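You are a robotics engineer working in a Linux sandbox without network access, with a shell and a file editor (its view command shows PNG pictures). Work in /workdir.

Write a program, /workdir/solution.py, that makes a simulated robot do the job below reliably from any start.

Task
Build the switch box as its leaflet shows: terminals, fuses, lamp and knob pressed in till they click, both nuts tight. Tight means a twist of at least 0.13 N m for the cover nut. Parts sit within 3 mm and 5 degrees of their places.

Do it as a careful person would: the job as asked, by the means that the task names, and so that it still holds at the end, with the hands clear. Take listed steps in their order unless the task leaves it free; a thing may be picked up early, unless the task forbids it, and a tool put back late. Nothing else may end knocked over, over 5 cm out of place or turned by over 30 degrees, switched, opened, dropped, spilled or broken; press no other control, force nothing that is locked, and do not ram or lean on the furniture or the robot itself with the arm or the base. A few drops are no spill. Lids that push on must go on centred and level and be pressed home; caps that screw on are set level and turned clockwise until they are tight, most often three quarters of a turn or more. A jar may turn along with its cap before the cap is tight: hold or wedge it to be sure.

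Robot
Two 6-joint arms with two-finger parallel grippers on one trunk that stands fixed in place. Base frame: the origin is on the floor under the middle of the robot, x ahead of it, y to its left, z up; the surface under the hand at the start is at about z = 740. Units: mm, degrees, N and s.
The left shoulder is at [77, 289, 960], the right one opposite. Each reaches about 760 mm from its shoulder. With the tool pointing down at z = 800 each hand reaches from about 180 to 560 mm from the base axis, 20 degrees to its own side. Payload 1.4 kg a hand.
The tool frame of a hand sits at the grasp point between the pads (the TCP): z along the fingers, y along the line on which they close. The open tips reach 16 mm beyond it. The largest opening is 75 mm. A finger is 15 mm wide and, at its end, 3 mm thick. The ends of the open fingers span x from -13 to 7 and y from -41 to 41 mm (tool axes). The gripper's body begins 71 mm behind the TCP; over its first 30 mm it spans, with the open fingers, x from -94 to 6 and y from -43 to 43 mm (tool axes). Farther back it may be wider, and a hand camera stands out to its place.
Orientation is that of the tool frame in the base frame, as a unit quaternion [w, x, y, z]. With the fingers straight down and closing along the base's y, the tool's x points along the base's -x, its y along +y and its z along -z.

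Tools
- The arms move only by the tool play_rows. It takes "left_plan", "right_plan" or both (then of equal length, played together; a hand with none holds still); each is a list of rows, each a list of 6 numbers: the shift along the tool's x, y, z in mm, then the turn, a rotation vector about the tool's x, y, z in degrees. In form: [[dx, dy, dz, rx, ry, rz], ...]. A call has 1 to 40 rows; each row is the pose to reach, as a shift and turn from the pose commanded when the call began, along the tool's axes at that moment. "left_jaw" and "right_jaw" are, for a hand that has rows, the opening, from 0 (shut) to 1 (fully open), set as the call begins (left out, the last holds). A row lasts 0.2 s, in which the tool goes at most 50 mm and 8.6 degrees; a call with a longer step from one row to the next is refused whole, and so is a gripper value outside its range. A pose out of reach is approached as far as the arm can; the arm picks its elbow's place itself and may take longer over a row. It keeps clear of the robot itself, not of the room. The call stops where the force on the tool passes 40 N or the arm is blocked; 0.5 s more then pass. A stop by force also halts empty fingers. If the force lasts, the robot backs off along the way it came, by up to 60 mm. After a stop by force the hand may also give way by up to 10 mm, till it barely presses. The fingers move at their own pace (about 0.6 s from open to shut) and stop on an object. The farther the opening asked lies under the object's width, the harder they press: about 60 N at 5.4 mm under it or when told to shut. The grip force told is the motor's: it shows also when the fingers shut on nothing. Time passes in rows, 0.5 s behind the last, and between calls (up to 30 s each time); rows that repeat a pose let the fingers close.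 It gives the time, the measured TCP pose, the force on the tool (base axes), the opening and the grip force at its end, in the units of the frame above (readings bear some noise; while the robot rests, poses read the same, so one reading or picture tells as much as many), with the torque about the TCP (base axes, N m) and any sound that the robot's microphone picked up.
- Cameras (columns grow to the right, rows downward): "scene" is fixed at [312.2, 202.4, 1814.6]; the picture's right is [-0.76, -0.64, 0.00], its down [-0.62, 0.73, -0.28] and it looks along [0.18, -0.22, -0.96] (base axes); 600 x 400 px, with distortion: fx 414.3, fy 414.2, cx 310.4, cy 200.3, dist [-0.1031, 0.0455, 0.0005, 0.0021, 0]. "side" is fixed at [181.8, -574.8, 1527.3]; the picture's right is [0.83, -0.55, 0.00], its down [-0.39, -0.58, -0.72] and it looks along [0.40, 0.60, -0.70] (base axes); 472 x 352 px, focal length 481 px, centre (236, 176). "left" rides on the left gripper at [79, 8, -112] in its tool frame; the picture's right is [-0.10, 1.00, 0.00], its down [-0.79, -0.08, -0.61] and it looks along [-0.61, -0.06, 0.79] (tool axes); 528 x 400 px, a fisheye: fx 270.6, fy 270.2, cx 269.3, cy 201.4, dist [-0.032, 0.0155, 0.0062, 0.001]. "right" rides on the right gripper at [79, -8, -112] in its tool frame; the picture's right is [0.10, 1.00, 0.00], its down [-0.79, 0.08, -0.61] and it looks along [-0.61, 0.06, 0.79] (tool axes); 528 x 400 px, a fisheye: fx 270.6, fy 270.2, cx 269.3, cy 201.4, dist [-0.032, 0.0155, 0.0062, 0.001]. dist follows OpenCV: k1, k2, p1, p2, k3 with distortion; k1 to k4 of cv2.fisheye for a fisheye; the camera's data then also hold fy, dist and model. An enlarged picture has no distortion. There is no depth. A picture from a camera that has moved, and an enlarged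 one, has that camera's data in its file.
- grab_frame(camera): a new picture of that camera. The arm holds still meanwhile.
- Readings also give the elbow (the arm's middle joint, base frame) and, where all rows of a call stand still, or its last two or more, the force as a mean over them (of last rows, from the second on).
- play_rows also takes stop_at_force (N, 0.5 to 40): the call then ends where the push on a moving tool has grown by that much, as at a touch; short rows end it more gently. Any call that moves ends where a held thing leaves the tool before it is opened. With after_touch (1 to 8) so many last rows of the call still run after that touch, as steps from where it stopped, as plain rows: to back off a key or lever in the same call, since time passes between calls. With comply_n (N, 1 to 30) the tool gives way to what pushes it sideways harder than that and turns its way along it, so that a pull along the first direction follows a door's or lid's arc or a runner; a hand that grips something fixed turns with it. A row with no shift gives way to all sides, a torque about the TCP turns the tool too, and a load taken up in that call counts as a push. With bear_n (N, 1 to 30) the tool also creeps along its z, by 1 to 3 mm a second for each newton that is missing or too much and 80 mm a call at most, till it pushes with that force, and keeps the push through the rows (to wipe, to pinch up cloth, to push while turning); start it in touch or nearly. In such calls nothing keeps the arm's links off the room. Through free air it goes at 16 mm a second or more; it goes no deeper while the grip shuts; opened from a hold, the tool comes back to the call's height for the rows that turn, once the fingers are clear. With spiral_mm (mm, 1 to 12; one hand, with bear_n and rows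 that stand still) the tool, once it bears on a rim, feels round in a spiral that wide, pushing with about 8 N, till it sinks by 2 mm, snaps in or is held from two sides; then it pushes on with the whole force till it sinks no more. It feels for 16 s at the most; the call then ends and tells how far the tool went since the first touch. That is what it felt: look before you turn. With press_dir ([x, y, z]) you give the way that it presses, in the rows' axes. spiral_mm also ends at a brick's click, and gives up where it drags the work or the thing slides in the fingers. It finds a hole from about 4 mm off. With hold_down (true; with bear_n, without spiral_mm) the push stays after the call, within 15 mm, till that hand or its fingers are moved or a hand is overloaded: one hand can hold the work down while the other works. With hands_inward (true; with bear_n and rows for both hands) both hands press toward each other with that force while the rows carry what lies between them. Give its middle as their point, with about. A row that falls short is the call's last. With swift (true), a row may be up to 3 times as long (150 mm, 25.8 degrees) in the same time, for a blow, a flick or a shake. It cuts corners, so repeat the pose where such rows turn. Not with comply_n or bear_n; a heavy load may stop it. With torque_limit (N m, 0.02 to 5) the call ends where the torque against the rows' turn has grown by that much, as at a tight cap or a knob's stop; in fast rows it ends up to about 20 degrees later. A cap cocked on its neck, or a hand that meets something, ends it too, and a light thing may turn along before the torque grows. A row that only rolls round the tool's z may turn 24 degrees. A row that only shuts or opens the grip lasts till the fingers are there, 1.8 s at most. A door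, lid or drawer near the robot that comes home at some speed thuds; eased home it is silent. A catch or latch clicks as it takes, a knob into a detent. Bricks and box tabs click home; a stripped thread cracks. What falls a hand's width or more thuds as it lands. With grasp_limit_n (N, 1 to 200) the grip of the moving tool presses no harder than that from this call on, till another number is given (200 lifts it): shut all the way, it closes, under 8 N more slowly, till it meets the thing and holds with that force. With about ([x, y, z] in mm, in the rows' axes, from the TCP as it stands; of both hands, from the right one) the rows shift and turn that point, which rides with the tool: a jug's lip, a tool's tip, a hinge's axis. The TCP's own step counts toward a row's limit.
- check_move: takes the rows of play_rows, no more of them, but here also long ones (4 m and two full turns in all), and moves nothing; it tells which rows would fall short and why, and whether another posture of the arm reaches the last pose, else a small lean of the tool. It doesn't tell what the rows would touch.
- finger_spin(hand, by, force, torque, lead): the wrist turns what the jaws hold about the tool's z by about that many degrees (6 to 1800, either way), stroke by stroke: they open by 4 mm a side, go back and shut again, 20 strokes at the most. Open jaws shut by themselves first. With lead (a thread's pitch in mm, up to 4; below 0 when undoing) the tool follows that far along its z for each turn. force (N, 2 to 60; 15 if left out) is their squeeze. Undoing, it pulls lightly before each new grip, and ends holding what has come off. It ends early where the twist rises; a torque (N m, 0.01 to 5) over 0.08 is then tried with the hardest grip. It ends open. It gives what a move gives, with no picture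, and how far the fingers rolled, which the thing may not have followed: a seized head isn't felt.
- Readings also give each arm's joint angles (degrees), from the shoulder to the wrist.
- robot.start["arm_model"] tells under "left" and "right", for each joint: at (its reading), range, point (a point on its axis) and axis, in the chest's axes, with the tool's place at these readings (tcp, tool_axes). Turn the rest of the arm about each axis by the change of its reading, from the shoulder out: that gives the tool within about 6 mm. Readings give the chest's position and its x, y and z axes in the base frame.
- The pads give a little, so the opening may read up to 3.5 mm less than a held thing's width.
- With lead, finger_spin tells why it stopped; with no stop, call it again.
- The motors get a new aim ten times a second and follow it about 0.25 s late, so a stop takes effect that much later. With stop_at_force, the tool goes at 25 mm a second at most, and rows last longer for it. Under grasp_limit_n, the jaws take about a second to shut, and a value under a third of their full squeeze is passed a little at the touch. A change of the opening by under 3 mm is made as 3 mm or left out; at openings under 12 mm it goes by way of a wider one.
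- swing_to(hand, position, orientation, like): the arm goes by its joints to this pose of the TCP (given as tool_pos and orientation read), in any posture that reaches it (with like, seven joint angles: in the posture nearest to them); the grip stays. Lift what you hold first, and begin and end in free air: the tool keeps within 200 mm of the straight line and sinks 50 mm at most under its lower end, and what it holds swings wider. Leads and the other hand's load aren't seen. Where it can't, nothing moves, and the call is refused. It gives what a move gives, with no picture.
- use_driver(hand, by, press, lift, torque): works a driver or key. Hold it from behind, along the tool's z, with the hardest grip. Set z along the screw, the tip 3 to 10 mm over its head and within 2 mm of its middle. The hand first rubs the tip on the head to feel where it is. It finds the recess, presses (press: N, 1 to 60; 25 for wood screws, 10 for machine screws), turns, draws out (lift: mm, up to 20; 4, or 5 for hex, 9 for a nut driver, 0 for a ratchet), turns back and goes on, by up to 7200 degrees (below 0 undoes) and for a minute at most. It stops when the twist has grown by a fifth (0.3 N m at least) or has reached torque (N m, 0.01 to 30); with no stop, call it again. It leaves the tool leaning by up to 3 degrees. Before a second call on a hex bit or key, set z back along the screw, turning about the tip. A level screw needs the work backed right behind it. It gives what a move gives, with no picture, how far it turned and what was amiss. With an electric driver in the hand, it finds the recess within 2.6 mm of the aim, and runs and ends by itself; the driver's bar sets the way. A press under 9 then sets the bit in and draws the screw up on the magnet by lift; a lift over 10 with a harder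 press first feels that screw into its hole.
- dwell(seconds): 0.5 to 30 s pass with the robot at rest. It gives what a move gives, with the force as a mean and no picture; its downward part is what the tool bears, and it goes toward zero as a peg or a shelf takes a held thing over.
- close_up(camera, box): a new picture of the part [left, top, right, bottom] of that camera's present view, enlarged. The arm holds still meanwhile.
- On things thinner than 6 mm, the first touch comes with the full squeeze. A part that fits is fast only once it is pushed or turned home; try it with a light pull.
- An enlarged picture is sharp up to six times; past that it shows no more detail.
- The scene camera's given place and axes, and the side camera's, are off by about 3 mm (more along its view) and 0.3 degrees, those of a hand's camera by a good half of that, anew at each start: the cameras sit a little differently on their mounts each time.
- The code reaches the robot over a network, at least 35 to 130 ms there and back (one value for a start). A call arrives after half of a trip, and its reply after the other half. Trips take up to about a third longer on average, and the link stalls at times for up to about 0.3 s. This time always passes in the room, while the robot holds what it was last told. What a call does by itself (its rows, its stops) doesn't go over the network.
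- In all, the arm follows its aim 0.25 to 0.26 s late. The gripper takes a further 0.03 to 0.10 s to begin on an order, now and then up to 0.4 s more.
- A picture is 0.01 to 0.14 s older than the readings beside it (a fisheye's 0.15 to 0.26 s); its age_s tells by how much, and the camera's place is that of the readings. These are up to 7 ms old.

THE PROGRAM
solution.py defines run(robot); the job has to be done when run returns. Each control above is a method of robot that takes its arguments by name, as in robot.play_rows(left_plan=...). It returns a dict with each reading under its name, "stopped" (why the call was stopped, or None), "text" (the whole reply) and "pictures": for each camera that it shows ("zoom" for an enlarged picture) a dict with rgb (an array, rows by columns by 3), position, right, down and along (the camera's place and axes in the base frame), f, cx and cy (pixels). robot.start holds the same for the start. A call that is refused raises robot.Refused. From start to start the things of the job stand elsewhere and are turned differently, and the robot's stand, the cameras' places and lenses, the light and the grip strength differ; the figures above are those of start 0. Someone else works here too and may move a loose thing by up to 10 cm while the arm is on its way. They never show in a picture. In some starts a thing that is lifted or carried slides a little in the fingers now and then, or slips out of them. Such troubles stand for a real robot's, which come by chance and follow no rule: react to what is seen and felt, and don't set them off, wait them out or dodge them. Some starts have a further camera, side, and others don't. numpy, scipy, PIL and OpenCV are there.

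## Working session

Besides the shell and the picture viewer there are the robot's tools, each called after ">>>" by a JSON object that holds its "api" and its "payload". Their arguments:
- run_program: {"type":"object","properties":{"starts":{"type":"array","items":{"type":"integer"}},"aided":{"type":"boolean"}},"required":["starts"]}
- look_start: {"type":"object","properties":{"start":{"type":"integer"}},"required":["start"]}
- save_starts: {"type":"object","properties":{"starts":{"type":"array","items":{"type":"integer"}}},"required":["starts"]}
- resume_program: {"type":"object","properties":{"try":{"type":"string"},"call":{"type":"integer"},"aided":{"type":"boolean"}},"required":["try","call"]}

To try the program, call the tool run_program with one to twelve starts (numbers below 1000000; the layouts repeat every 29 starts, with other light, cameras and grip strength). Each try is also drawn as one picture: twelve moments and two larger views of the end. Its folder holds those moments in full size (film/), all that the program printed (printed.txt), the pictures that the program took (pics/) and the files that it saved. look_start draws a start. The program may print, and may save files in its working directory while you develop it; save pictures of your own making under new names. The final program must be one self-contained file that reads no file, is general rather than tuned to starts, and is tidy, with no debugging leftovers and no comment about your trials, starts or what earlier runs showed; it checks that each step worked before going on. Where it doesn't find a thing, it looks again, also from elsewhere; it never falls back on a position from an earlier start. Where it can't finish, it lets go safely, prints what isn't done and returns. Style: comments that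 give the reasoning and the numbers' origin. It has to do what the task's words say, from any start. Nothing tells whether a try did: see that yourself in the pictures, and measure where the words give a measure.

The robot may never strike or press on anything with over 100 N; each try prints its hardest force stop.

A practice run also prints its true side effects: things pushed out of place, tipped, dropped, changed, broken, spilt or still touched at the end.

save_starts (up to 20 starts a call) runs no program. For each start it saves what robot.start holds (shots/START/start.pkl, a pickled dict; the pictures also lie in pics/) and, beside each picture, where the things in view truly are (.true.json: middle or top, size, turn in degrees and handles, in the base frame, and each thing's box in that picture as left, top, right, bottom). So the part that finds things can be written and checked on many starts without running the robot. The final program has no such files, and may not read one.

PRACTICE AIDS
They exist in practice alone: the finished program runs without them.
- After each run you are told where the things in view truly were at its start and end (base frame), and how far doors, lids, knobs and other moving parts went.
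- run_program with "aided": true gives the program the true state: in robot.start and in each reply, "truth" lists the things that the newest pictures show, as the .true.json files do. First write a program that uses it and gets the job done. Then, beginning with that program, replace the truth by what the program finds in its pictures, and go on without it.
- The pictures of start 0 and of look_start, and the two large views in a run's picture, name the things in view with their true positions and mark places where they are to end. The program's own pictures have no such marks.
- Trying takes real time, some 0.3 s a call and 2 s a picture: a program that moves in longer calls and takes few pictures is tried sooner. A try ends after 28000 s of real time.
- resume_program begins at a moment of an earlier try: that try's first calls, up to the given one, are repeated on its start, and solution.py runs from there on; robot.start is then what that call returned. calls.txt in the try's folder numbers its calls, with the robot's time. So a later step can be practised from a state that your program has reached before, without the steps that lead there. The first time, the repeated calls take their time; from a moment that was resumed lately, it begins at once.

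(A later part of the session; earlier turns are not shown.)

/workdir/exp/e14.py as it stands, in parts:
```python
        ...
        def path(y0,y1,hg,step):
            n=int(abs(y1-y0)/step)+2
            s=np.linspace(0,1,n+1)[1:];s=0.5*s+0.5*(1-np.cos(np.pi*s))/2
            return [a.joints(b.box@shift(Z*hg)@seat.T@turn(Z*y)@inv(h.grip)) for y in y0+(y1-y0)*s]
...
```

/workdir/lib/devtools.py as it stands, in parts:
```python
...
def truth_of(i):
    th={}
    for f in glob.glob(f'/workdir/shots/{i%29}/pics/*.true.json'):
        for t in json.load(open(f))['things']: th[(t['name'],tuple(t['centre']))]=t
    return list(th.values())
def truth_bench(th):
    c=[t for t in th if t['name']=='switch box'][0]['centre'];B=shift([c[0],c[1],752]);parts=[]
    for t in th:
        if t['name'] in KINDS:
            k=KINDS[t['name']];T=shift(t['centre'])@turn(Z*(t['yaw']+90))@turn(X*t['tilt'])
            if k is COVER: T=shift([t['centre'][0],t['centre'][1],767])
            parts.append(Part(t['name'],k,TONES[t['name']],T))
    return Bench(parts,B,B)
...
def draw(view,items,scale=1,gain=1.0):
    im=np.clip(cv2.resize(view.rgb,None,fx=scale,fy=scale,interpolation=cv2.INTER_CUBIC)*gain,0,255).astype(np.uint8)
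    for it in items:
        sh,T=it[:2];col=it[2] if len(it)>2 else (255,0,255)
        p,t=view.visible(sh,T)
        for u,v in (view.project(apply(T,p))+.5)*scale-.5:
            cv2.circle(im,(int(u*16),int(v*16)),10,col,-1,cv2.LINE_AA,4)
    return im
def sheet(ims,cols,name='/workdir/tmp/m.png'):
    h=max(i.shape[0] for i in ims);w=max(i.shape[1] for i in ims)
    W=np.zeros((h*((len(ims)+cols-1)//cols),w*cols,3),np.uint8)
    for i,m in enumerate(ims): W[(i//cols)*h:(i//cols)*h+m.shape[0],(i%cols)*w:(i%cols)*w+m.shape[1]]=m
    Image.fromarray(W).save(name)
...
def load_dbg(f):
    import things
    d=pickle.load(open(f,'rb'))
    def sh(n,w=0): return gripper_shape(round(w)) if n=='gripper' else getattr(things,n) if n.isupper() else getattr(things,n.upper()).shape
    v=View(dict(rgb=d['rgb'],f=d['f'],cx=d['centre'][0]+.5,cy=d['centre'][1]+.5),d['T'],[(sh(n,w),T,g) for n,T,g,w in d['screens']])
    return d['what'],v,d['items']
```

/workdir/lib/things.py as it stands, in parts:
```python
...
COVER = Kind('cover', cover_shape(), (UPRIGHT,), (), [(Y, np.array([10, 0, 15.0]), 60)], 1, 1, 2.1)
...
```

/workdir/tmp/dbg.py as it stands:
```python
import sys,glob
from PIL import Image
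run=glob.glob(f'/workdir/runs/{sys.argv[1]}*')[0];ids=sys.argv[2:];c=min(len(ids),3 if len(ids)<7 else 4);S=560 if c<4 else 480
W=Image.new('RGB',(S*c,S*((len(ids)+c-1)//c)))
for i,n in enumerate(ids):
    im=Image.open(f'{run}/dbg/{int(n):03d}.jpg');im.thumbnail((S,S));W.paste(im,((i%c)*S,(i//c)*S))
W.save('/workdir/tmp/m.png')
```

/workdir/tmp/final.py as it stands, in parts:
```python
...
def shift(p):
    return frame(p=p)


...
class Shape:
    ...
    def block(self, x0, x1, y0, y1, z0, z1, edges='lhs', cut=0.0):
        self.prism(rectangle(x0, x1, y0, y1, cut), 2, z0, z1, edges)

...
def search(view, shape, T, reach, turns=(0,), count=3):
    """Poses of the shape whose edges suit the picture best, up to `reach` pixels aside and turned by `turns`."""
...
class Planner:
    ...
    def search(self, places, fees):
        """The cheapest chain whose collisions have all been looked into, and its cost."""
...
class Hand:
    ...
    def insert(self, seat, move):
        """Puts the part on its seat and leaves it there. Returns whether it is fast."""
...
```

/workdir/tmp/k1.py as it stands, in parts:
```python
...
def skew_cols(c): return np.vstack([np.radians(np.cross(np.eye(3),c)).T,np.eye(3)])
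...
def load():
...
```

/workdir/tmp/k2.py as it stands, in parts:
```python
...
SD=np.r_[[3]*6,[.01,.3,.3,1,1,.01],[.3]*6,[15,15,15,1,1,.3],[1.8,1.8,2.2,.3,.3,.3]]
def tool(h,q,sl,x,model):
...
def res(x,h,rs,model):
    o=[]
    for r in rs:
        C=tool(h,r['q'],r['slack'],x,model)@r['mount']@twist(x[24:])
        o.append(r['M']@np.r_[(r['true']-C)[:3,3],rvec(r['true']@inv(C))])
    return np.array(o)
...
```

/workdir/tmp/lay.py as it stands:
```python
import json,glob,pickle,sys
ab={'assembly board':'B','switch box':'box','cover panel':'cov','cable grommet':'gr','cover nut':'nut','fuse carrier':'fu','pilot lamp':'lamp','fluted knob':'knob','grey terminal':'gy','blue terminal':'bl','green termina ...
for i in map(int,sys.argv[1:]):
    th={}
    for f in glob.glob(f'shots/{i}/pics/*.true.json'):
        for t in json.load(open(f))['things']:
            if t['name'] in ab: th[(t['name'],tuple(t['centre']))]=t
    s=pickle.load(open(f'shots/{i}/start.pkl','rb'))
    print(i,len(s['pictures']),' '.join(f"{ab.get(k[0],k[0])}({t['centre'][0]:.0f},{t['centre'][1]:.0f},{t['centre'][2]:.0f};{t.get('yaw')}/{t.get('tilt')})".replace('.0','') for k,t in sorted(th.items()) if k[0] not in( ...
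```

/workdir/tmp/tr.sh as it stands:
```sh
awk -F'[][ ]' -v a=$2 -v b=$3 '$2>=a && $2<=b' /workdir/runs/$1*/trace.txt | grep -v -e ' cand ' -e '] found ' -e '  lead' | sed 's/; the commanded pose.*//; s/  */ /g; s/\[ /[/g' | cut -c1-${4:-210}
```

```bash
cd /workdir; cat > tmp/c2.py <<'E'
import sys;sys.path.insert(0,'/workdir/lib')
from devtools import *
ims=[];B=shift([521,-30,752]);tb=truth_bench(truth_of(38))
for n in (2,3,4,5,6,7,8,9,10,11,12,13,14,15,16,17,18):
    w,v,items=load_dbg(f'/workdir/runs/027_start38/dbg/{n:03d}.pkl')
    box=[T for nm,T in items if nm=='BOX']
    if not box: continue
    v.screens=[s for s in v.screens if s[0] is not BOX]
    best=max((Fit([v],BOX,s,(10,10,10,2,2,2),(10,6,4,2.5,1.5,1.2,1.2)) for s in [box[0]]+search(v,BOX,box[0],50,count=2)),key=lambda f:f.found)
    if best.found<.5: print(n,'no box');continue
    v.T=B@inv(best.T)@v.T;v.screens=v.screens[:1]+[(BOX,B,1)]
    g=Fit([v],GROUND,B,(.01,.01,5,.01,.01,.01),(8,6,4,2.5,1.5))
    c=Fit([v],COVER.shape,shift([606,195,766.5]),(.3,.3,5,.01,.01,.01),(8,6,4,2.5,1.5))
    print(n,w,round(best.found,2),best.count,'sd',np.sqrt(np.diag(best.spread))[3:],'cam',v.T[:3,3].round(),'ground',g.count,round(g.found,2),g.change[2].round(1),'cover',c.count,round(c.found,2),c.change[:3].round(1))
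    if g.count>10: ims.append(draw(v,[(BOX,B),(GROUND,B,(0,255,0))],1.3))
sheet(ims[:6],3)
E
python3 tmp/c2.py
```

```text
3 learn 0.84 1740 sd [0.11 0.12 0.08] cam [362. 119. 958.] ground 104 0.85 -0.6 cover 121 0.94 [-0.1 -0.1 -0.9]
4 learn 0.86 1634 sd [0.09 0.07 0.08] cam [319. -93. 957.] ground 41 0.79 -0.6 cover 146 0.88 [-0.  -0.  -1.3]
5 learn 0.81 1730 sd [0.06 0.1  0.04] cam [457. 103. 956.] ground 23 0.97 -1.4 cover 10 0.99 [ 0. -0.  0.]
6 learn 0.88 1526 sd [0.04 0.06 0.03] cam [491. 212. 915.] ground 63 0.83 -0.6 cover 0 0.0 [0. 0. 0.]
7 learn 0.85 1477 sd [0.08 0.07 0.11] cam [281. -17. 914.] ground 27 0.72 -0.6 cover 106 0.94 [ 0.  -0.1 -1. ]
9 learn 0.77 1615 sd [0.16 0.12 0.1 ] cam [ 387. -102.  959.] ground 54 0.69 -0.9 cover 228 0.8 [-0.2  0.1 -1.3]
10 learn 0.78 1586 sd [0.07 0.07 0.06] cam [ 340. -209.  916.] ground 60 0.54 -0.7 cover 236 0.69 [-0.1  0.  -0.5]
11 learn 0.81 1673 sd [0.06 0.07 0.06] cam [337. 104. 913.] ground 65 0.84 -0.5 cover 0 0.0 [0. 0. 0.]
12 learn 0.85 1486 sd [0.04 0.07 0.04] cam [ 563. -221.  924.] ground 16 0.93 -1.0 cover 45 0.78 [ 0.  -0.  -0.4]
13 learn 0.85 1470 sd [0.04 0.06 0.03] cam [ 488. -287.  913.] ground 53 0.38 -0.6 cover 246 0.79 [-0.1 -0.  -0.5]
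14 no box
15 no box
16 SURVEY missing 0.76 710 sd [0.26 0.22 0.14] cam [ 353. -121. 1048.] ground 35 0.72 -0.3 cover 0 0.0 [0. 0. 0.]
17 SURVEY missing 0.84 1111 sd [0.11 0.15 0.07] cam [ 383. -219. 1010.] ground 38 0.92 -1.1 cover 37 0.87 [ 0.  -0.  -1.8]
18 SURVEY missing 0.77 678 sd [0.28 0.2  0.14] cam [ 364.   41. 1048.] ground 44 0.89 -0.1 cover 0 0.0 [0. 0. 0.]
```

```bash
cd /workdir; cat > tmp/k3.py <<'E'
import sys;sys.argv=sys.argv[:1]
from k2 import *
out=pickle.load(open('kin.pkl','rb'))
for run,rr in out.items():
    i=int(run.split('start')[1].strip('/'));st=pickle.load(open(f"/workdir/shots/{i}/start.pkl",'rb'))
    class R: start=st
    b=[t for t in truth_of(i) if t['name']=='switch box'][0]['centre']
    for h in SIDE:
        a=Arm(R,h);rs=[]
        for r in rr:
            if r['h']==h and r['f']>.6:
                C=r['true']@a.mount
                rs.append(dict(q=r['q'],slack=np.clip((r['qc']-r['q'])/np.array([.2,1,1,.5,.6,.5]),-1,1),mount=a.mount,true=C,M=np.block([[np.eye(3),skew_cols(np.array(b)-C[:3,3])[:3]],[np.zeros((3,3)),np.eye(3)]])))
        if len(rs)<5: continue
        for model in ('A','C0.01'):
            x=least_squares(lambda x:np.r_[(res(x,h,rs,model)*w).ravel(),x/SD],np.zeros(30),x_scale=SD).x
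            e=res(x,h,rs,model);T0=tool(h,a.q,0*a.q,x,model);F=fk(h,a.q)
            print(run,h,len(rs),model,e.std(0),'o',x[:6].round(1),'g',x[7:11].round(2),'b',x[18:24].round(1),'m',x[24:].round(1),'home',(T0-F)[:3,3].round(1))
E
cd tmp; python3 k3.py | grep -v q0| sed 's/  */ /g'; python3 - <<'E'
import sys;sys.path.insert(0,'/workdir/tmp')
from k2 import *
name,h,rs=load()[3]
x=least_squares(lambda x:np.r_[(res(x,h,rs,'C0.01')*w).ravel(),x/SD],np.zeros(30),x_scale=SD).x
for r,e in sorted(zip(rs,res(x,h,rs,'C0.01')),key=lambda t:t[0]['q'][2]): print(r['q'].round(),r['slack'].round(),e.round(1))
E
```

```text
008_start1 left 26 A [0.47 0.67 0.36 0.09 0.08 0.12] o [-0. 0. 0.3 -0.7 0.5 2.8] g [ 0.04 -0.06 0.28 0.01] b [-2.9 1.3 -0.5 0.1 -0.6 -0. ] m [-1.6 -0.4 -0.4 -0.1 -0.1 0. ] home [ 0.1 -1.5 -0.8]
008_start1 left 26 C0.01 [0.47 0.68 0.35 0.09 0.08 0.12] o [-0.1 0. 0.2 -0.9 0.4 2.9] g [0.04 0. 0.2 0.01] b [-2.5 1.2 0.1 0.2 -0.6 -0. ] m [-1.7 -0.3 -0.5 -0.1 -0.1 0. ] home [ 0.3 -1.6 -0.9]
008_start1 right 26 A [0.87 1.6 0.98 0.16 0.15 0.18] o [-0.5 -1.8 -0.4 -0.6 2.1 -1.2] g [ 0.14 -0.02 0.55 0.13] b [-4.6 -3. -9.6 -0.5 -0.7 -0. ] m [-0. 1.6 0.2 -0. -0. -0. ] home [-4.3 3.3 -1.6]
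008_start1 right 26 C0.01 [0.82 1.59 0.96 0.16 0.15 0.18] o [-0.4 -1.7 -0.7 -1. 2.2 -1.3] g [0.12 0.14 0.28 0.22] b [-3.3 -3.4 -7.5 -0.6 -0.7 -0. ] m [-0. 1.9 0.1 -0. -0. -0. ] home [-3.3 3.6 -2. ]
008_start15 left 26 A [0.52 0.53 0.47 0.1 0.1 0.12] o [ 0.5 1.2 -0.4 -1.8 -1.9 1.5] g [ 0.01 -0.09 0.39 0.47] b [-10.1 4.1 4.4 0.5 -0.8 0. ] m [ 0.6 -0.9 -0.4 0.2 0.2 0.1] home [-4. -7.4 2.3]
008_start15 left 26 C0.01 [0.5 0.51 0.48 0.1 0.1 0.11] o [ 0.4 0.6 -0.3 -2. -1.8 1.6] g [ 0.02 -0.01 0.38 0.47] b [-8. 4.3 4.9 0.5 -0.7 0. ] m [ 0.4 -1.3 -0.6 0.2 0.2 0.1] home [-3.4 -6.8 2.5]
008_start15 right 26 A [0.76 0.59 0.91 0.13 0.14 0.08] o [-0.4 -0.9 -1.1 1.1 2. -1.3] g [ 0.12 -0.04 0.61 0.01] b [-2.1 -4.7 -9.1 -0.2 -0.7 -0. ] m [-1. 0.1 -1.4 0. -0.3 -0.2] home [-2.6 0.3 0.6]
008_start15 right 26 C0.01 [0.75 0.58 0.9 0.13 0.14 0.08] o [-0.4 -0.9 -1.1 1. 2. -1.3] g [ 0.12 -0.01 0.55 -0.01] b [-2. -4.3 -8.7 -0.2 -0.7 -0. ] m [-1. 0.3 -1.5 0. -0.3 -0.2] home [-2.5 0.5 0.3]
029_start0 left q0 [-32.  17.  87.  76.  -0.  31.] elbow range 39.0 154.0
029_start0 right q0 [ 30.  14.  86.  80.   0. -29.] elbow range 29.0 140.0
029_start38 left q0 [-46.  21.  81.  78.   0.  46.] elbow range 36.0 151.0
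029_start38 right q0 [ 3.  9. 95. 75.  1. -2.] elbow range 41.0 144.0
[31. 52. 41. 81.  9. 49.] [ 1.  1. -1.  1. -1. -1.] [ 1.7  0.1 -0.1  0.1 -0.3 -0.1]
[16. 60. 42. 59. 26. 30.] [-1.  1. -1. -1.  1.  1.] [-0.3 -0.3 -0.4 -0.1 -0.  -0. ]
[ 34.  54.  42.  79. -20. -60.] [-1.  1. -1.  1.  1. -1.] [-0.6 -0.2 -0.1  0.1  0.1 -0.1]
[ 63.  57.  44.  79. -54. -89.] [ 1.  1. -1.  1. -1. -1.] [ 0.7  0.4 -0.2 -0.  -0.1  0. ]
[ 25.  37.  54.  83.  10. -27.] [-1.  1. -1.  1.  1. -1.] [-0.4 -0.7  0.1 -0.1  0.1  0. ]
[ 39.  50.  59.  47. -16.  22.] [-1.  1. -1. -1.  1.  1.] [ 0.   0.6 -0.1  0.  -0.1 -0. ]
[  8.  55.  60.  70.  55. 112.] [-1. -1.  1. -1.  1.  1.] [ 0.4  0.4  1.3  0.1 -0.3 -0.1]
[  17.   33.   61.   63.    5. -105.] [-1.  1. -1.  1.  1. -1.] [ 0.1 -0.3  0.1 -0.1  0.  -0. ]
[ 34.  27.  64.  73. -21. -28.] [-1. -1. -1.  1.  1.  1.] [-1.   0.3 -0.   0.   0.1  0. ]
[38. 30. 65. 72.  4. 57.] [ 1. -1. -1.  1. -1.  1.] [-0.6  0.4 -0.3  0.1  0.   0. ]
[12. 35. 66. 77. 11. 96.] [-1.  1. -1.  1. -1.  1.] [ 0.5  0.2 -0.1  0.  -0.1 -0.1]
[ 18.  47.  67.  40.  11. -11.] [ 1.  1.  1. -1.  1. -1.] [-0.4 -0.6 -0.6 -0.1 -0.  -0.1]
[ 57.  38.  77.  73. -49. -85.] [ 1. -1.  1.  1. -1. -1.] [ 1.   0.6 -0.4  0.1 -0.2  0.1]
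[ 52.  31.  78.  54. -22. -69.] [ 1.  1. -1. -1. -1. -1.] [-0.1  0.2 -0.2  0.1  0.1  0.1]
[-3. 38. 82. 52. 35. 41.] [-1.  1. -1.  1.  1.  1.] [-0.1  0.   0.4  0.   0.2 -0. ]
[ 55.  42.  82.  31. -44. -40.] [ 1.  1. -1.  1. -1.  1.] [-0.  -0.1 -0.1  0.  -0.2 -0. ]
[ 39.  23.  82.  51.   2. -41.] [ 1. -1.  1. -1. -1. -1.] [-0.7 -0.2 -0.4 -0.   0.1  0.1]
[ 32.  37.  85.  22.  -9. -48.] [ 1.  1. -1. -1. -1. -1.] [-0.1  0.7 -0.1  0.1  0.   0. ]
[26. 34. 86. 43. 19. 55.] [ 1.  1. -1.  1. -1. -1.] [ 0.1 -0.4 -0.3 -0.1  0.  -0. ]
[20. 14. 86. 55. 29. 23.] [-1. -1.  1. -1.  1. -1.] [-0.3 -0.   0.2 -0.   0.   0. ]
[ 38.  30.  93.  45. -11.  90.] [ 1. -1.  1. -1. -1.  1.] [-0.5 -0.2 -1.1 -0.   0.1  0. ]
[ 35.  11.  94.  58. -21. -76.] [ 1.  1. -1.  1. -1. -1.] [ 0.2 -0.1  0.2 -0.1  0.   0. ]
[24. 23. 99. 38. -5. 14.] [ 1.  1. -1.  1. -1. -1.] [-1.6 -0.7  1.7 -0.   0.4 -0. ]
[ 65.  19.  99.  55. -54. -86.] [ 1.  1.  1. -1. -1. -1.] [ 0.6 -0.9  0.2 -0.2 -0.   0.1]
[ 48.  20. 105.  28. -44. -65.] [ 1.  1. -1. -1. -1. -1.] [-0.2  0.2 -0.3 -0.1  0.1  0.1]
[ 27.  29. 105.   6.  23.  21.] [ 1. -1.  1. -1. -1. -1.] [ 0.3 -0.5  1.2 -0.1 -0.1 -0.1]
[ 25.   2. 110.  49.   9. 102.] [ 1. -1.  1.  1. -1.  1.] [-0.2  0.2 -0.3  0.  -0.   0. ]
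[ 10.  17. 111.  36.  22.  93.] [-1. -1.  1. -1.  1.  1.] [-0.2 -0.5 -0.5 -0.1  0.1 -0. ]
[ 37.  25. 111.  10. -29. -13.] [-1.  1. -1. -1. -1. -1.] [ 0.3  0.5  0.3  0.   0.  -0.1]
[ 19.  18. 112.  26.  -1. -83.] [ 1.  1. -1.  1. -1. -1.] [ 0.3 -0.   0.1 -0.   0.1 -0. ]
[ 19.   3. 112.  35.   5.   1.] [-1. -1.  1. -1.  1.  1.] [ 0.4 -0.2  0.1 -0.  -0.  -0. ]
[ 38.   6. 115.  17.  -7. -18.] [-1. -1.  1. -1.  1.  1.] [0.4 0.7 0.1 0.1 0.  0.1]
[ 59.   4. 127.  24. -51. -51.] [ 1. -1.  1. -1. -1. -1.] [ 0.   0.2 -0.1 -0.1 -0.1  0.1]
[ -6.   9. 128.  21.  49.  82.] [-1. -1.  1. -1.  1. -1.] [-0.1  0.5 -0.7  0.  -0.   0. ]
[ 42.  21. 129. -27.  -9.  11.] [ 1. -1.  1. -1.  1. -1.] [-0.3 -0.   0.6  0.1 -0.  -0.1]
[ 51. -11. 131.  17. -11.  17.] [-1. -1.  1. -1.  1.  1.] [0.4 0.6 0.1 0.2 0.  0. ]
[ 18.  -8. 135.  21.  26.  44.] [-1. -1.  1. -1.  1.  1.] [ 0.4 -0.2 -0.  -0.   0.  -0. ]
[ 17.  12. 137. -22.   7.  -9.] [ 1. -1.  1. -1. -1. -1.] [-0.9 -0.4 -0.6  0.1 -0.  -0. ]
[  2.   6. 144. -12.  31.  28.] [-1.  1. -1. -1.  1.  1.] [ 0.4 -0.5  0.1  0.  -0.1 -0.1]
[ 29. -11. 144.   1. -11. -30.] [-1. -1.  1.  1. -1. -1.] [0.5 0.3 0.2 0.2 0.1 0.1]
```

```bash
cd /workdir; tmp/tr.sh 027 132 141 200;  tmp/tr.sh 027 159 165 200; tmp/tr.sh 027 285 299 200; python3 tmp/dbg.py 027 38 50 51
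```

```text
[132 360s] play l 35 [50.12 -15.8 97.93 80.02 0.41 -0.1 ] [0.18 -0.66 0.67 0.56 0.23 0.58] [1.7 1.4 1.8] 54.00 
[133 364s] play r 28 [-12.23 64.74 41.72 58.9 3.39 -74.1 ] [0.31 1.61 -1.23 0.08 0.48 -0.5 ] [-8.4 1.7 -0.5] 47.00 
[134 365s] refit grey terminal 283 0.55 2.64 [613.76 -384.05 746.63] [-1.51 -3.03 -0.37] [-0.75 -0.59 -0.06] [38.22 38. 37.99 37.9 -14.28 13.47 -5.61 -4.86] #38
[135 370s] play r 11 [-12.07 66.38 49.68 49.59 2.71 -74. ] [0.32 0.55 0.39 -0.28 -0.67 0.42] [-2.5 0.4 1.9] 47.20 
[135 370s] settle 0 [-1.08 0.51 1.34 -0.13 -0.13 0.08] 
[136 373s] play r 3 [-12.11 66.17 49.55 50.36 2.8 -74.01] [0.04 -1.93 -0.08 -0.03 -0.01 -0.02] [0.3 0. -0.4] 47.00 
[136 373s] settle 1 [0.69 -0.13 1.23 -0.21 -0.35 0.08] 
[137 374s] play r 3 [-12.12 65.71 49.32 50.31 2.79 -74.6 ] [-0. -1.59 0.02 -0.02 0.07 -0.34] [7.5 -2. -1. ] 47.00 
[137 374s] settle 2 [-0.08 -0.04 0.24 -0.21 -0.1 0.34] 
[138 376s] play r 7 [-12.03 66.19 49.99 48.09 2.49 -74.2 ] [0.29 1.81 1.2 -1.01 -0.5 0.61] [-3.3 -0.8 5.5] 47.00 
[138 376s] settle 0 [-0.49 0.45 -5.88 0.08 0.42 0.2 ] 
[139 379s] play r 3 [-12.32 65.5 51.26 46.96 3.39 -74.01] [0.29 0.55 1.68 -1.17 -0.04 0.29] [5.8 -2.5 5.6] 47.00 
[139 379s] settle 1 [-0.66 -1.05 -5.41 -0.2 0.6 0.04] 
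[140 380s] play r 3 [-12.32 65.08 52.1 46.31 3.1 -74.1 ] [-0.01 0.27 1.75 -1.29 -1.05 0.07] [2.8 -1.7 4.1] 47.00 
[140 380s] settle 2 [-0.54 -0.69 -5.38 -0.1 0.67 0.08] 
[140 380s] at grasp [-4.82 -0.57 -10.75 -0.24 1.67 0.19] 
[140 380s] TROUBLE grey terminal the fingers meet something at the grey terminal 
[141 381s] play r 2 [-12.31 64.96 52.13 46.31 3.29 -74.1 ] [-0.02 -0.02 -0.25 -0.09 -0.13 -0.03] [2.2 -1.5 1.5] 47.20 
[159 441s] play r 28 [-12.18 64.79 41.89 59. 3.21 -74. ] [0.27 1.66 -1.47 -0.01 0.62 -0.39] [-7.2 1.8 0.1] 47.00 
[160 442s] refit grey terminal 284 0.54 3.00 [614.01 -383.83 746.39] [-1.35 -2.82 -0.61] [-0.88 -0.56 -0.07] [35.34 35.39 34.44 34.52 -16.49 10.63 -7.62 -9.19] #40
[161 446s] play r 10 [-12.05 66.41 49.58 50.07 2.81 -74.01] [0.39 0.63 0.38 -0.67 -0.85 -0.39] [-1.1 -0.1 2.3] 47.20 
[161 446s] settle 0 [0.57 -0.05 1.3 -0.28 -0.31 0.04] 
[162 449s] play r 3 [-12.11 66.01 49.3 50.09 2.9 -74.5 ] [0.05 -1.7 0.11 -0.11 -0.02 -0.34] [8.3 -2.5 -0.9] 47.00 
[162 449s] settle 1 [-0.08 -0.23 0.79 -0.33 -0.18 0.27] 
[163 452s] play r 7 [-12.01 66.24 50.21 48.39 2.69 -74.1 ] [0.3 1.82 0.9 -1.44 -0.82 0.47] [3.3 -2.5 6.9] 47.00 
[163 452s] settle 0 [0.72 -0.1 -4.79 -0.1 0.19 0.14] 
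[164 455s] play r 3 [-12.14 65.37 51.82 47.24 2.9 -74.19] [0.12 0.75 0.99 -1.41 -0.14 0.07] [2.7 -1.5 3.5] 47.20 
[164 455s] settle 1 [1.1 -0.54 -4.45 -0.15 0.29 0.13] 
[165 457s] play r 3 [-12.25 65.09 52.37 46.67 2.88 -74.1 ] [0.11 0.15 1.91 -2.06 -0.83 -0.11] [6.2 -2.5 5.9] 47.00 
[165 457s] settle 2 [0.87 -0.55 -4.57 -0.11 0.41 0.11] 
[165 457s] at grasp [-1.49 -0.4 -9.13 -0.28 1.02 0.29] 
[165 457s] TROUBLE grey terminal the fingers meet something at the grey terminal 
[285 812s] play r 28 [-12.16 65.06 41.35 59.26 3.09 -74.21] [0.23 1.49 -1.11 -0.02 0.67 -0.41] [-9.5 1.6 -0.1] 47.00 
[286 813s] refit grey terminal 284 0.56 3.15 [614.23 -384.06 746.12] [-1.41 -3.09 -0.88] [-0.81 -0.6 -0.02] [39.43 39.4 7.7 39.21 -16.93 11.93 -4.55 11.6 ] #50
[287 817s] play r 10 [-12.03 66.47 49.48 50. 2.69 -74.3 ] [0.34 0.65 0.54 -0.49 -0.75 -0.32] [7. -2.9 4.6] 47.00 
[287 817s] settle 0 [0.17 0.07 1.24 -0.18 -0.29 0.09] 
[288 820s] play r 3 [-12.06 66.07 49.75 49.96 2.71 -74.21] [0.04 -1.49 -0.46 0.05 0.01 -0.13] [1.9 -1.4 -2. ] 47.00 
[288 820s] settle 1 [0.81 -0.14 1.25 -0.19 -0.33 0.06] 
[289 821s] play r 3 [-12.11 66.08 49.41 50.02 2.8 -74.2 ] [0.06 -1.88 0.15 -0.65 -0.06 -0.05] [3. -1.2 -2.4] 47.00 
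[289 821s] settle 2 [0.46 -0.31 1.06 -0.21 -0.27 0.05] 
[290 822s] play r 7 [-12.19 66.8 50.59 47.59 2.6 -74.2 ] [0.14 1.36 0.47 -0.51 -0.72 -0.05] [1.4 -0.5 1.1] 47.00 
[290 822s] settle 0 [0.07 0.13 -2. -0.02 0.13 0.05] 
[291 824s] play r 3 [-12.29 66.91 50.8 47.29 2.8 -74.2 ] [0.11 -0.13 1.23 -0.77 -0.17 -0.04] [4.3 -1.4 3.9] 47.00 
[291 824s] settle 1 [-0.2 -0.13 -1.13 -0.08 0.14 0.03] 
[292 828s] play r 3 [-12.3 66.51 51.61 46.8 2.8 -74.2 ] [0.03 0.38 0.21 -0.14 -0.75 -0.04] [-3.6 0.5 1.4] 47.00 
[292 828s] settle 2 [0.22 -0.24 0.08 -0.1 0.07 0.03] 
[292 828s] at grasp [0.5 -0.49 0.16 -0.25 0.17 0.08] 
[293 831s] play r 1 [-12.3 66.68 51.22 46.33 2.8 -74.19] [0.03 0.21 0.6 0.33 -0.75 -0.05] [6.3 -1.8 2.3] 39.80 
[293 831s] shut 39.80 55.40 
[294 836s] play r 11 [-12.28 63.76 45.26 55.87 2.61 -74.21] [0. -1.94 -0.68 0.09 -0.44 -0.04] [-1.7 -0.1 -2.8] 40.10 
[295 844s] play r 32 [8.24 31.33 95.28 45.27 1.22 58.1 ] [4.14 -5.35 9.89 -2.32 -1.05 22.23] [5.1 0.2 -1.3] 40.00 
[296 847s] play r 10 [12.13 27.39 104.62 43.53 0.91 79.89] [0.25 -1.41 0.55 -0.57 -0.74 0.43] [3.9 0.1 0.2] 40.00 
[297 848s] grip grey terminal 40.00 170 0.22 3.80 [0.52 0.67 0.5 0.44 -0.93 -1.32] #51
[297 848s] TROUBLE grey terminal the grey terminal does not sit in the fingers as it should 
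[298 850s] play r 32 [12.12 27.38 104.62 43.53 0.91 79.89] [-24.32 37.25 -61.18 14.18 2.22 -154.28] [3.6 0.1 -1. ] 0.00 stopped in row 1 (right hand): the held thing left the tool
[298 850s] TROUBLE grey terminal stopped in row 1 (right hand): the held thing left the tool
[299 851s] play r 2 [12.06 27.46 104.65 43.48 0.98 79.8 ] [0.07 -0.14 -0.2 0.02 -0.04 0.05] [-1.1 -0.3 0.2] 0.00 
```

View /workdir/tmp/m.png

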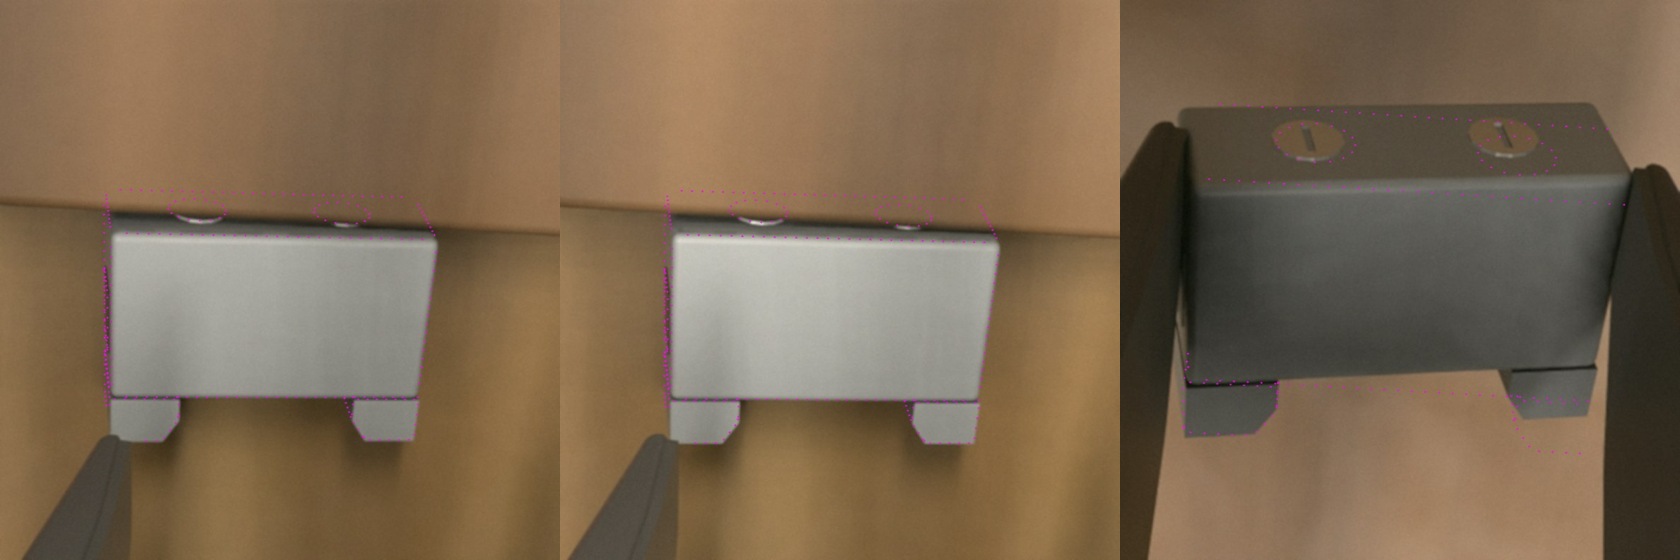

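```bash
cd /workdir; cat tmp/p2.py tmp/p3.py; cd tmp; time python3 p2.py 7 9 13 16 27 -v 2>&1 | grep -e SKEW -e None -e '^[0-9]' | cut -c1-250; cd ..; python3 tmp/lay.py 7 13 16 27
```

```text
"""Plans the whole job offline on the stored benches."""
import sys,time;sys.path.insert(0,'/workdir/lib')
from devtools import *
from job import *
import tracing
B=pickle.load(open('/workdir/tmp/benches.pkl','rb'))
class R(FakeRobot): Refused=KeyError
for i in [int(a) for a in sys.argv[1:] if a.isdigit()] or range(29):
    j=Job(R(i));b=j.bench
    if i in B: b.board,b.box,ps=B[i]
    else: tb=truth_bench(truth_of(i));b.board=b.box=tb.box;ps=[(p.name,p.T) for p in tb.parts]
    ps=list(ps)
    for p in b.parts:
        k=[n for n,(name,T) in enumerate(ps) if name==p.name][0];p.T=ps.pop(k)[1]
    out=[];tot=0;t0=time.time()
    for p,seat in j.steps:
        t=time.time()
        try: pl=j.plan(p.name,seat,[])
        except Mishap as e: out.append(f'  NONE {e}');continue
        tot+=len(pl);worst=max(max(m.costs[0],m.costs[1]-(0 if not m.last else .6)) for m in pl)
        extra=''
        if seat.fastening=='thread': e=j.hands[pl[-1].arm].stroke_ends(seat,pl[-1]);extra=f' stroke {e[0]-e[1]:.0f}'
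        if '-v' in sys.argv or len(pl)>3 or worst>0.9 or extra and e[0]-e[1]<100: out.append(f"   {p.name[:8]} {time.time()-t:.1f}s "+' | '.join(describe(m,b.box) for m in pl)+extra)
        q=pl[0].part;q.T=b.box@seat.T;q.seated=True
    print(i,'moves',tot,f'{time.time()-t0:.0f}s',*['\n'+o for o in out],flush=True)
import sys,time;sys.path.insert(0,'/workdir/lib')
from devtools import *
from job import *
B=pickle.load(open('/workdir/tmp/benches.pkl','rb'))
class R(FakeRobot): Refused=KeyError
def bench(i):
    j=Job(R(i));b=j.bench;b.board,b.box,ps=B[i];ps=list(ps)
    for p in b.parts:
        k=[n for n,(name,T) in enumerate(ps) if name==p.name][0];p.T=ps.pop(k)[1]
    return j
if __name__=='__main__':
  for i,name,xy in [(7,'cable grommet',(610,-25)),(9,'grey terminal',(615,-375)),(13,'grey terminal',(626,-273)),(16,'grey terminal',(648,-219)),(27,'grey terminal',(645,-81))]:
    j=bench(i);b=j.bench;p=min([p for p in b.parts if p.name==name],key=lambda p:norm(p.T[:2,3]-xy))
    print(i,name,p.T[:3,3],'rel',(inv(b.board)@p.T)[:3,3],'axes',p.T[:3,0],p.T[:3,1],p.T[:3,2])
    pl=Planner(b,list(j.hands),p,15);k=p.kind
    T=(p.T@k.twins)[:,None]@k.grasps;c=pl.reach_costs(p.T,b.box[2,3]-BOARD)
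    for a,arm in enumerate(j.hands):
        ok=np.argwhere(np.isfinite(c[a]));r=np.minimum(*(joint_room(arm.joints(shift(Z*z)@T)) for z in(0,LIFT)))
        print('  ',arm.hand,'reachable',len(ok),'best room',r[T[...,2,2]<-.35].max())
        res=[(min(b.gripper_clearance(T[t,g],[k.widths[g]+7],p)[:2]),np.array(b.gripper_clearance(T[t,g],[k.widths[g]+7],p)),k.widths[g],k.depths[g],angle(T[t,g,:3,2],-Z),'CD' if T[t,g,2,0]<0 else 'BD',r[t,g]) for t,g in ok]
        for x in sorted(res,key=lambda x:-x[0])[:4]: print('      ',*[np.round(v,1) if not isinstance(v,str) else v for v in x[1:]])
7 moves 19 25s 
   cable gr 5.2s SKEW[ 1. 10. 14.] r w13 d4.0 CD40>CD50 (2.0,0.5) 
9 moves 19 21s 
   grey ter 7.7s SKEW[  1. -10. -14.] r w40 d1.5 BD10>BD0 (2.6,0.0)@-90,-230,7 | r w40 d1.5 BD35>CD55 (0.0,0.0)@-130,270,14 | l w40 d7.0 CD40>CD40 (0.0,0.9) 
13 moves 19 24s 
   grey ter 7.1s SKEW[ -0. -10.  -0.] r w22 d1.5 CD38>CD15 (1.1,0.0)@-130,-30,7 | l w40 d1.5 BD35>CD55 (0.0,0.0)@-130,290,14 | l w40 d1.5 CD25>CD25 (0.0,0.4) 
16 moves 17 28s 
   grey ter 9.5s SKEW[  1. -10. -14.] r w22 d1.5 CD27>CD30 (1.0,0.1)@-130,-211,7 | r w40 d1.5 BD35>CD55 (0.0,0.0)@-130,-131,14 | l w40 d1.5 CD25>CD25 (0.0,0.4) 
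27 moves 20 22s 
   grey ter 3.9s SKEW[ 2. 10. 28.] r w40 d1.5 CD40>BD40 (2.6,0.0)@-130,-69,14 | l w40 d1.5 CD25>CD25 (0.0,0.4) 
7 4 bl(333,-273,747;-78/90) gr(420,-89,765;88/0) gr(610,-25,765;-106/0) nut(345,-189,747;87/0) nut(449,274,759;-145/0) knob(488,-200,760;90/0) fu(396,-194,761;39/90) fu(603,-259,761;111/90) gn(441,-193,759;-173/90) gy(632,-354,759;170/90) lamp(556,-325,768;90/0) box(521,-30,781;-90/0)
13 4 bl(326,-131,747;-39/90) gr(393,314,765;-81/0) gr(512,200,765;-105/0) nut(371,-121,759;-6/0) nut(456,341,759;-177/0) knob(606,-92,760;101/0) fu(510,-86,761;-163/90) fu(541,-134,761;86/90) gn(419,-77,759;-52/90) gy(626,-273,754;-92/93) lamp(556,-225,768;90/0) box(521,70,781;-90/0)
16 4 bl(345,-66,754;180/104) gr(346,182,758;82/31) gr(390,130,765;-11/0) nut(420,389,759;87/0) nut(491,-115,759;90/0) knob(492,-31,760;173/0) fu(556,-115,768;-90/0) fu(607,-43,761;59/90) gn(407,-31,759;-147/90) gy(648,-219,756;-90/103) lamp(556,-175,768;90/0) box(521,120,781;-90/0)
27 4 bl(324,-150,747;-128/90) gr(335,53,746;47/90) gr(517,290,765;-14/0) nut(365,-80,759;-105/0) nut(457,353,759;106/0) knob(415,-166,760;5/0) fu(544,-76,761;89/90) fu(602,-168,761;34/90) gn(471,-142,759;-159/90) gy(645,-81,759;138/90) lamp(556,-225,768;90/0) box(521,70,781;-90/0)
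real	2m1.191s
user	1m58.040s
sys	0m0.580s
```

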